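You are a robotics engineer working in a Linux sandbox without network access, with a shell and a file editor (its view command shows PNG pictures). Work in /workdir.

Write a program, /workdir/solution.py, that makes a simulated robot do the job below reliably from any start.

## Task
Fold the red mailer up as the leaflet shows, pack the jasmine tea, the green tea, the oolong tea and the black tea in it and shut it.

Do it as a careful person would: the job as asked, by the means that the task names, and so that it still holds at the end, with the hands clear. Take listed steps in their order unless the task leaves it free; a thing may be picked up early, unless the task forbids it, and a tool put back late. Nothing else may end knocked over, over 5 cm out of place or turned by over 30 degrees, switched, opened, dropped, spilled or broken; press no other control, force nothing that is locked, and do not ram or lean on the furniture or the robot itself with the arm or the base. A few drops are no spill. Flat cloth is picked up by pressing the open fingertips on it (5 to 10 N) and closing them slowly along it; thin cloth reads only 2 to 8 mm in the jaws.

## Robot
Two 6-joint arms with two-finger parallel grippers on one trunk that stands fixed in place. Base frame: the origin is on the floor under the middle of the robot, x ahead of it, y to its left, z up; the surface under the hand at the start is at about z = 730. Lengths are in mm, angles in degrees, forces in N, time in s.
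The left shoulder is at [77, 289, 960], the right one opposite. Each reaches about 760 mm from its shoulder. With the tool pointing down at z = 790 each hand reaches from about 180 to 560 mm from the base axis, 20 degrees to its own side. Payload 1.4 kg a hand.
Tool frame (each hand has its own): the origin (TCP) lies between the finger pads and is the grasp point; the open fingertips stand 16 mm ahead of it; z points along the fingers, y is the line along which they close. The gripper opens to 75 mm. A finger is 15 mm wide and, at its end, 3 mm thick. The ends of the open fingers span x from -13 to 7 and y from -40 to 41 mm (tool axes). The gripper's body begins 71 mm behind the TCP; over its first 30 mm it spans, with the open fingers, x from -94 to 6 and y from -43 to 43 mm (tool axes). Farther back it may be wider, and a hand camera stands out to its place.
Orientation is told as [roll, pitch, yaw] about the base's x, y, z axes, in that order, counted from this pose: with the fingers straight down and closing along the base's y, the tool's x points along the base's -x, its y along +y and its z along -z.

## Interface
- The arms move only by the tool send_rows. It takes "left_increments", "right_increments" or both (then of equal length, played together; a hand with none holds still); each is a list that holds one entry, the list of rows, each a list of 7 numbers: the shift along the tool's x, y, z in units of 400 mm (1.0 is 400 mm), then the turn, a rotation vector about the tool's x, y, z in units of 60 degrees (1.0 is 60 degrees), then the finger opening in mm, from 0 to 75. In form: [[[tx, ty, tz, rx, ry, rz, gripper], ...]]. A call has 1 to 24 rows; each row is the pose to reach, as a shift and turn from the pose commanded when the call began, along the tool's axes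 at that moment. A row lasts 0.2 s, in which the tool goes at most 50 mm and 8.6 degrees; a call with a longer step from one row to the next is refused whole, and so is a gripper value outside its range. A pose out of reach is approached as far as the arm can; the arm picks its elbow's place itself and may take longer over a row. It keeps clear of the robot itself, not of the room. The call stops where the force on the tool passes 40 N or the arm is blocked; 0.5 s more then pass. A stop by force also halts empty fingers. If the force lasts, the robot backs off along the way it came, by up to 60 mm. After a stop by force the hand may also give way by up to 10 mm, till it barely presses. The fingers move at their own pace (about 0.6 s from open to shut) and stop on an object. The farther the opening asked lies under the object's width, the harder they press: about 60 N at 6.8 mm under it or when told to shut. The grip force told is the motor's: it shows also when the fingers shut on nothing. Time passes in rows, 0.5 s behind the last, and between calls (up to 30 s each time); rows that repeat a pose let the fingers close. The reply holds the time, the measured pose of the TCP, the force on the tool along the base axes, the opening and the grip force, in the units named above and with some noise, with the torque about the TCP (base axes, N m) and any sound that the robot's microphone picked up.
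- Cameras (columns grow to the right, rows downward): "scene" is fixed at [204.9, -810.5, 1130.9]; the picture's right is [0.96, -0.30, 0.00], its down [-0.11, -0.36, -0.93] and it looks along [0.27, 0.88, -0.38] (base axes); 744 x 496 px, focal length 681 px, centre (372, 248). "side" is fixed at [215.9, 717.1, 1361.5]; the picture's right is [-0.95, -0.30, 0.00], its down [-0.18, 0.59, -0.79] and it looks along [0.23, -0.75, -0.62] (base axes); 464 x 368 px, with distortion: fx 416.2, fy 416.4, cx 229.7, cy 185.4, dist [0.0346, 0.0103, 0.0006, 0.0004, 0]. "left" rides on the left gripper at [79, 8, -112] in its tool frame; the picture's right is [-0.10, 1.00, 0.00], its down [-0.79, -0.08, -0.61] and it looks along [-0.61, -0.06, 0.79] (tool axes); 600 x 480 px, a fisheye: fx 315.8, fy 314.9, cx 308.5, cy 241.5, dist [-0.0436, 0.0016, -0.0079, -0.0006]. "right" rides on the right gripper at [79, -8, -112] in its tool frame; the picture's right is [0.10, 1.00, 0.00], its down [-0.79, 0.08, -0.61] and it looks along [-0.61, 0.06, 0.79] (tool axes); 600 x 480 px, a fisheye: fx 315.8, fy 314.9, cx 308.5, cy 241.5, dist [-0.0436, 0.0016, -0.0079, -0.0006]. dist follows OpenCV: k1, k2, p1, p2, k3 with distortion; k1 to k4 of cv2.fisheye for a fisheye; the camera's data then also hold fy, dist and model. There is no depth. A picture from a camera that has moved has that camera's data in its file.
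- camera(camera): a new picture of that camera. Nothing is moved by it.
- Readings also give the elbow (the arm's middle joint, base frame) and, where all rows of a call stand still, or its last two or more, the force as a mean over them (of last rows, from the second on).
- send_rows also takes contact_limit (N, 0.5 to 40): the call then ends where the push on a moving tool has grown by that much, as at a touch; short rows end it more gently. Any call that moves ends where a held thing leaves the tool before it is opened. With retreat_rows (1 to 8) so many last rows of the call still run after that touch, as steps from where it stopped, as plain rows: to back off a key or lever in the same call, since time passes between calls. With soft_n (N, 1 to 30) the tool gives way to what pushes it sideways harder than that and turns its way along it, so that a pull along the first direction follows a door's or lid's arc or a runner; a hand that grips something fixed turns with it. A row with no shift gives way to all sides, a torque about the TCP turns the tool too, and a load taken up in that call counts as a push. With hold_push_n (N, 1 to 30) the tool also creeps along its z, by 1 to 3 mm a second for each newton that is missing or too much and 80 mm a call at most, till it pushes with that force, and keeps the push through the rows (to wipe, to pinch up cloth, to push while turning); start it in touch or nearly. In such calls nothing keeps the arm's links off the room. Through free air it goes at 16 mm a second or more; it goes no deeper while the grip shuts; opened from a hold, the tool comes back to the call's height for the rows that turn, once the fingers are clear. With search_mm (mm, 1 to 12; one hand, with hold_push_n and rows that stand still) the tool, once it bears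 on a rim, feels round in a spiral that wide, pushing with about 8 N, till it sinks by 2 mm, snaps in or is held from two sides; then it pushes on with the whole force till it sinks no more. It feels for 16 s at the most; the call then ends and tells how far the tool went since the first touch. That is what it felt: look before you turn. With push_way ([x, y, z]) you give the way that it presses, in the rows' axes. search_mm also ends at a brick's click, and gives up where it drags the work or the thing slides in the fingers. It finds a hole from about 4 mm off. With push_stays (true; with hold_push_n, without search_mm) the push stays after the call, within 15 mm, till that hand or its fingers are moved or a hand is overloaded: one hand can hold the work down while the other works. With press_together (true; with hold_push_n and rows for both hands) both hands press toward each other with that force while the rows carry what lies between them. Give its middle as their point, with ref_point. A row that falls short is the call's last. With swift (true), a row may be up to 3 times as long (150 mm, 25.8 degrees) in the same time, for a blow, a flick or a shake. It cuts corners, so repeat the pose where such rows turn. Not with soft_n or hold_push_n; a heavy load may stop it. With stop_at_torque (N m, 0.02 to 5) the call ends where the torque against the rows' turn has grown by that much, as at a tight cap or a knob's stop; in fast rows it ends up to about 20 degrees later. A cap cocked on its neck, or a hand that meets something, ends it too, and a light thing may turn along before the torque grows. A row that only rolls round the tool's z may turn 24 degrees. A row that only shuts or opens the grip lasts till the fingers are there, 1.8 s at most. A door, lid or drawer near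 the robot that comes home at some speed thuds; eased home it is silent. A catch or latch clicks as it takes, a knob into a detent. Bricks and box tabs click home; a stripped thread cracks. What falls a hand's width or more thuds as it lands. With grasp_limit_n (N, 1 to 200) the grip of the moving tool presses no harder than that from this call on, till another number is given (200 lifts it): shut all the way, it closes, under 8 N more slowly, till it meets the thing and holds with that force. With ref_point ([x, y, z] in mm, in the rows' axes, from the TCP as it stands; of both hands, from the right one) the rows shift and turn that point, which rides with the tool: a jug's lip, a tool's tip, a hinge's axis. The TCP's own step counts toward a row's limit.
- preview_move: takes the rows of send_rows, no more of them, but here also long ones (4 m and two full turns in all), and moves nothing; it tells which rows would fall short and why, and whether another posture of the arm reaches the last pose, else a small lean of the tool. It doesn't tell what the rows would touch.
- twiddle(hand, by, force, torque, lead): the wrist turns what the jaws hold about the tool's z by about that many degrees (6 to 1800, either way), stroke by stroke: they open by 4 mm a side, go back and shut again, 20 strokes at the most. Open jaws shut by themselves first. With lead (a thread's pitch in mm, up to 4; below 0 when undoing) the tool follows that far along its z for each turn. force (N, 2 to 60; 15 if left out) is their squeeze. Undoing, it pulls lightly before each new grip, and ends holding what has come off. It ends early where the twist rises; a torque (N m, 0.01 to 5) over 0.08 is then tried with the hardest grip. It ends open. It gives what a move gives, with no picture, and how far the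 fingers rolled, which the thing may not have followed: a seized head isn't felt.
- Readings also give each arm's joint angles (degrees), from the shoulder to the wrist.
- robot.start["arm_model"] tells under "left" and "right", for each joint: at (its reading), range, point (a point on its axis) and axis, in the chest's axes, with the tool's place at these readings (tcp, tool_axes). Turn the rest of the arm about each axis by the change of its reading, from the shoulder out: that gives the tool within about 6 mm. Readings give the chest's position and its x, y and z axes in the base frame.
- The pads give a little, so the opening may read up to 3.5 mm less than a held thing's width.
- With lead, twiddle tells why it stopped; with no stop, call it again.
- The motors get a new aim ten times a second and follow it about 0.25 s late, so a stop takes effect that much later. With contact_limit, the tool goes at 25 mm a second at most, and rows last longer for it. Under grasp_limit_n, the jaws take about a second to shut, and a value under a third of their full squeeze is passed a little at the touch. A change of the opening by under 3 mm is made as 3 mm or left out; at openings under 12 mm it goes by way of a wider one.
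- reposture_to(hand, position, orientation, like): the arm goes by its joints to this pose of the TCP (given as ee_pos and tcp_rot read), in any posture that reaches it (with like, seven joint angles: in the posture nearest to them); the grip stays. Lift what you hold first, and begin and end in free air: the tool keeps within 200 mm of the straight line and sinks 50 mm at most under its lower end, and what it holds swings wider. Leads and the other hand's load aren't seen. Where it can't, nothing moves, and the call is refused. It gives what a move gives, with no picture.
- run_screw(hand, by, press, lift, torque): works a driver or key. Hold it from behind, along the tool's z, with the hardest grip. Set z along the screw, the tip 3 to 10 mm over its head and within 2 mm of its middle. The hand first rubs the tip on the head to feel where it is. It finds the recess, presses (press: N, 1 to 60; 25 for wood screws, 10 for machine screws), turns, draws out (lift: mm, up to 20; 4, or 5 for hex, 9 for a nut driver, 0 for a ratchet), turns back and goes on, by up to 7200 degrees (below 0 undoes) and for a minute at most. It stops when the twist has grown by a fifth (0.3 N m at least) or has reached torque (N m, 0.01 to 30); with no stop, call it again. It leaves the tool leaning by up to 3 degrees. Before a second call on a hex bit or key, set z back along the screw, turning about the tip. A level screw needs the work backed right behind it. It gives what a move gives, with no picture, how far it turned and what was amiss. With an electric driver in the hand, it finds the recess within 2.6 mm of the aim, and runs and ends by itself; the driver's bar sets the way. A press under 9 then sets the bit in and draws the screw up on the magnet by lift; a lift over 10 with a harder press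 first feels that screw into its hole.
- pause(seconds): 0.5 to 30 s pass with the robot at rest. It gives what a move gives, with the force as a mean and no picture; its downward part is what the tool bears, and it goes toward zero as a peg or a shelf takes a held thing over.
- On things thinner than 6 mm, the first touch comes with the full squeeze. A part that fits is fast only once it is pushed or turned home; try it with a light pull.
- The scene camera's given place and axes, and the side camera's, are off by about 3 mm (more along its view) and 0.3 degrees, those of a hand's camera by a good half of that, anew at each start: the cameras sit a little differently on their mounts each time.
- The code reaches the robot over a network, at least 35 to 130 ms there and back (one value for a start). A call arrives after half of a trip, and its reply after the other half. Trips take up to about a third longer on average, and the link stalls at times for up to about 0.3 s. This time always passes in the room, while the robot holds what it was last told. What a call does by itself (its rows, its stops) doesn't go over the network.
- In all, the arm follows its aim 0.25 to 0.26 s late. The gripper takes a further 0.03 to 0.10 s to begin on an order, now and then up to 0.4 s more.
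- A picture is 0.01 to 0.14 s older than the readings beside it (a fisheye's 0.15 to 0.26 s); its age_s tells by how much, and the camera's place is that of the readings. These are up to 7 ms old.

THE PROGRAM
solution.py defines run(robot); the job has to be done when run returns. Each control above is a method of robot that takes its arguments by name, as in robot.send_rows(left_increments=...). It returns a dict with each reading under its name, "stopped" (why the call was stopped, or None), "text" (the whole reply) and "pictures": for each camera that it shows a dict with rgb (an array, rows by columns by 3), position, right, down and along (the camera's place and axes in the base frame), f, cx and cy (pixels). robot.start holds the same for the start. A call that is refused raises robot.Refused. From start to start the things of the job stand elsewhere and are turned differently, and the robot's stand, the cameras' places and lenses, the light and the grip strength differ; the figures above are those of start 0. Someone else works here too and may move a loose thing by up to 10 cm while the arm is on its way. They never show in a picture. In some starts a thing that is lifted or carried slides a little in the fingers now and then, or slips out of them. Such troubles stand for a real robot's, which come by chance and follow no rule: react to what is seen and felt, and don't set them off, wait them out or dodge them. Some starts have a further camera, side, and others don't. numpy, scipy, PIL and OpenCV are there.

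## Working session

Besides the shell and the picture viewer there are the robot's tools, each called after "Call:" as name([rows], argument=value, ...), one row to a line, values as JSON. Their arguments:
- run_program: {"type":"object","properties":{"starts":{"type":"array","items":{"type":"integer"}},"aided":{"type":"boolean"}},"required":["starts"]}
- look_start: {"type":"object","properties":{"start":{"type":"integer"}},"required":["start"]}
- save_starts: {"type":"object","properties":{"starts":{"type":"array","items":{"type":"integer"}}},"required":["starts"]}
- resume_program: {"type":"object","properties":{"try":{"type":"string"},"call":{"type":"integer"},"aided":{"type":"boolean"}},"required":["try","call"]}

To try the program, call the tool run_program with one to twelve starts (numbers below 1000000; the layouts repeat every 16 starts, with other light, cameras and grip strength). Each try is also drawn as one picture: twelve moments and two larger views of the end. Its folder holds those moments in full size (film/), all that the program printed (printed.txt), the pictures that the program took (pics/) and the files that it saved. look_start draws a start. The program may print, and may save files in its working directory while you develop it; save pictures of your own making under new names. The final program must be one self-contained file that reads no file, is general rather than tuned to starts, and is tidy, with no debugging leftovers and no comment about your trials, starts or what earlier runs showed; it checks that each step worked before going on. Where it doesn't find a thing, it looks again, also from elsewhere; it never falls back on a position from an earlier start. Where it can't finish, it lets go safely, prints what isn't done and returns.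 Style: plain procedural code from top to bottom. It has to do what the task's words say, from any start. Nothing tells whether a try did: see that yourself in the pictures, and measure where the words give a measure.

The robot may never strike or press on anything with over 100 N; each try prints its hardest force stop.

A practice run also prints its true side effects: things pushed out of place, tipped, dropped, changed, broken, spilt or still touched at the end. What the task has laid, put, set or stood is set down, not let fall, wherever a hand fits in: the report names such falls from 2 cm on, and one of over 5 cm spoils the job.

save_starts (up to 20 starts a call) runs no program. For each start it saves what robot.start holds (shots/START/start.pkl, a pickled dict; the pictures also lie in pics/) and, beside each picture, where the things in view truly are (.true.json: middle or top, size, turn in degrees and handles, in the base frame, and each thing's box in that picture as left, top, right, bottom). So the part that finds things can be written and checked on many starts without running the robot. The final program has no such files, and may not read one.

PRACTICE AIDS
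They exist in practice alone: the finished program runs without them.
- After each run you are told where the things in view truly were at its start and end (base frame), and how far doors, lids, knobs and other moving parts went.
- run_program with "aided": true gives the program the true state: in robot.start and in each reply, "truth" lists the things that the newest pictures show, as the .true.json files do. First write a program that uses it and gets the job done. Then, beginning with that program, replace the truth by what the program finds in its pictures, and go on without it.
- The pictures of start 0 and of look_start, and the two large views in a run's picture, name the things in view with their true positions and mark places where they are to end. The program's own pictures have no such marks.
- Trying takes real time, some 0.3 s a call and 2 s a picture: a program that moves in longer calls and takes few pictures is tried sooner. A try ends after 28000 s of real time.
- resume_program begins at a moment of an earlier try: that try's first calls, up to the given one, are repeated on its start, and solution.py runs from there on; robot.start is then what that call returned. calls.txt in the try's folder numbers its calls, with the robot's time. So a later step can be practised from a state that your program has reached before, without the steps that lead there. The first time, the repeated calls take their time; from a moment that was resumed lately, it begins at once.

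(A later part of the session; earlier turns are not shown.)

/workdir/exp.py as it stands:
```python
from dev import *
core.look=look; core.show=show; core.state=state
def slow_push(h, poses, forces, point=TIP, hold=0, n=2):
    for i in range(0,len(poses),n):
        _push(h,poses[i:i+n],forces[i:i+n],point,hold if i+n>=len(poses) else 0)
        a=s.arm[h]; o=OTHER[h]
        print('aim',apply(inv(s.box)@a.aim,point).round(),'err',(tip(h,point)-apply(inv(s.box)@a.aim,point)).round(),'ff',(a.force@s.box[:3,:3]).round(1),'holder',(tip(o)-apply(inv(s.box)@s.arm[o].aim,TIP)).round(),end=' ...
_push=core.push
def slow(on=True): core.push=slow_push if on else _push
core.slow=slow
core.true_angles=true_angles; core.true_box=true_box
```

```bash
cd /workdir; echo; cat tmp/opt.py; cat tmp/geo2.py | head -60; cat solution.py
```

```text
"search attitudes for a sweep"
from geo2 import *
def score(h,M,A,name,other,gap=0,skip=()):
    a=s.arm[h]; q=posture(h,M)
    if spare(a,q)<0: return -99,{}
    b=arm_balls(a.true,q,gap); F=folded(A); d=room(b,other,F)
    d={k:v for k,v in d.items() if not k.endswith('tea') and k!='mailer'}
    sp=np.degrees(np.minimum(q-a.range[:,0],a.range[:,1]-q))
    for j in range(6): d['j%d'%(j+1)]=sp[j]
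    d['reach']=np.degrees(q[2])-40
    D=card_distance(apply(inv(s.box),b[:,:3]),F)-b[:,3]
    dep=norm(b[:,:3]-apply(M,TIP),axis=1)
    for k,n in enumerate(NAMES):
        d[n]=((D[k]+2)/np.minimum(dep,50)*60)[dep>16].min() if n==name else D[k].min()+(20 if n in skip else 0)
    n=-(s.box@carried(name,A))[:3,2]; inc=np.degrees(np.arcsin(-M[:3,2]@n))
    if A[name]<70: d[name]=inc+52-A[name]*.55
    else: d[name]=min(d[name],inc)
    return min(d.values()),d
def search(h,name,along,radius,angles,base,other,grid,maxturn=28,skip=(),cap=22):
    R_=[pointing(*g) for g in grid]; S=[]
    for t in angles:
        A={**base,name:t}; _,p,d,_=PANELS[name]
        spot=apply(carried(name,A),np.array([*p,-1.])+np.array([*d,0])*radius+np.abs([d[1],d[0],0])*along)
        S.append([score(h,at(spot,r),A,name,other,0,skip) for r in R_])
    V=np.minimum(np.array([[x[0] for x in row] for row in S]),cap)
    Rm=np.array(R_).reshape(-1,9); ang=np.degrees(np.arccos(np.clip((Rm@Rm.T-1)/2,-1,1)))
    best=V[0]; cost=np.zeros(len(grid)); back=[]
    for v in V[1:]:
        m=np.where(ang<=maxturn,np.minimum(best[None,:],v[:,None]),-99); c=cost[None,:]+(ang/20)**2
        k=(m-c*.5).argmax(1); i=np.arange(len(k)); best,cost=m[i,k],c[i,k]; back.append(k)
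    j=(best-cost*.5).argmax(); path=[j]
    for k in back[::-1]: path.append(k[path[-1]])
    for t,row,j in zip(angles,S,path[::-1]): print(t,grid[j],worst(row[j][1]))
def audit(h,name,along,radius,table,base,other,every=1):
    _,p,d,_=PANELS[name]; out=[]
    for r0,r1 in zip(table,table[1:]):
        A,B=aimed(h,*r0[1:]),aimed(h,*r1[1:]); W={}
        for t in np.linspace(0,1,13):
            ang=r0[0]+(r1[0]-r0[0])*t; An={**base,name:ang}
            spot=apply(carried(name,An),np.array([*p,-1.])+np.array([*d,0])*radius+np.abs([d[1],d[0],0])*along)
            for k,v in score(h,at(spot,between(rigid(0,A),rigid(0,B),t)[:3,:3]),An,name,other)[1].items(): W[k]=min(W.get(k,999),v)
        print('  ',r0[0],'>',r1[0],worst(W,6))
import sys; sys.path.insert(0,'/workdir')
import pickle,core
from core import *
np.set_printoptions(precision=0,suppress=True,linewidth=200)
def load(f):
    s.__dict__.update(pickle.load(open('/workdir/'+f,'rb')))
def margins(h,poses,angles,gap,other=None,skip=(),minr=4):
    "worst margins along poses; angles: dict or list of dicts"
    a=s.arm[h]; q=None; W={}
    for i,M in enumerate(poses):
        A=angles[i] if isinstance(angles,list) else angles
        g=gap[i] if isinstance(gap,list) else gap
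        q=posture(h,M) if q is None else inverse(a.true,M,q)
        if q is None: return {'ik':-99}
        b=arm_balls(a.true,q,g); F=folded(A); d=room(b,np.zeros((1,4)) if other is None else other,F)
        d={k:v for k,v in d.items() if not k.endswith('tea') and k!='mailer'}
        sp=np.degrees(np.minimum(q-a.range[:,0],a.range[:,1]-q))
        for j in range(6): d['j%d'%(j+1)]=sp[j]
        d['reach']=np.degrees(q[2])-40
        D=card_distance(apply(inv(s.box),b[:,:3]),F)-b[:,3]
        for k,n in enumerate(NAMES):
            d[n]=D[k][b[:,3]>8].min()+8 if n in skip else D[k].min()
        for k,v in d.items(): W[k]=min(W.get(k,999),v)
    return W
def worst(W,n=4): return ' '.join('%s:%.0f'%(k.replace(' ','_'),v) for k,v in sorted(W.items(),key=lambda kv:kv[1])[:n])
def holder(h,M,gap=7): return arm_balls(s.arm[h].true,posture(h,M),gap)
import sys; sys.path.insert(0,'/workdir')
from exp import *
_p=core.push
def tp(h, poses, forces, point=TIP, hold=0):
    _p(h,poses,forces,point,hold); a=s.arm[h]; o=OTHER[h]
    print('aim',apply(inv(s.box)@a.aim,point).round(),'err',(tip(h,point)-apply(inv(s.box)@a.aim,point)).round(),'ff',(a.force@s.box[:3,:3]).round(1),'hold',(tip(o)-apply(inv(s.box)@s.arm[o].aim,TIP)).round(),end=' '); state()
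    if s.__dict__.get('pics'): look('  ','side')
core.push=tp
@guarded
def run(robot):
    steps(robot,["""s.mute=["inner","right"]
s.pics=1; note(s.reply); rest(L); show("R",R)
fold_back_ear(L, [(-18, -150, 45, 90), (30, -90, 45, 30), (90, -45, 40, 35), (168, -10, 50, 20), (110, -45, 42, 30)])
"""],'/workdir/runs/110_start0/c283x.pkl')
```

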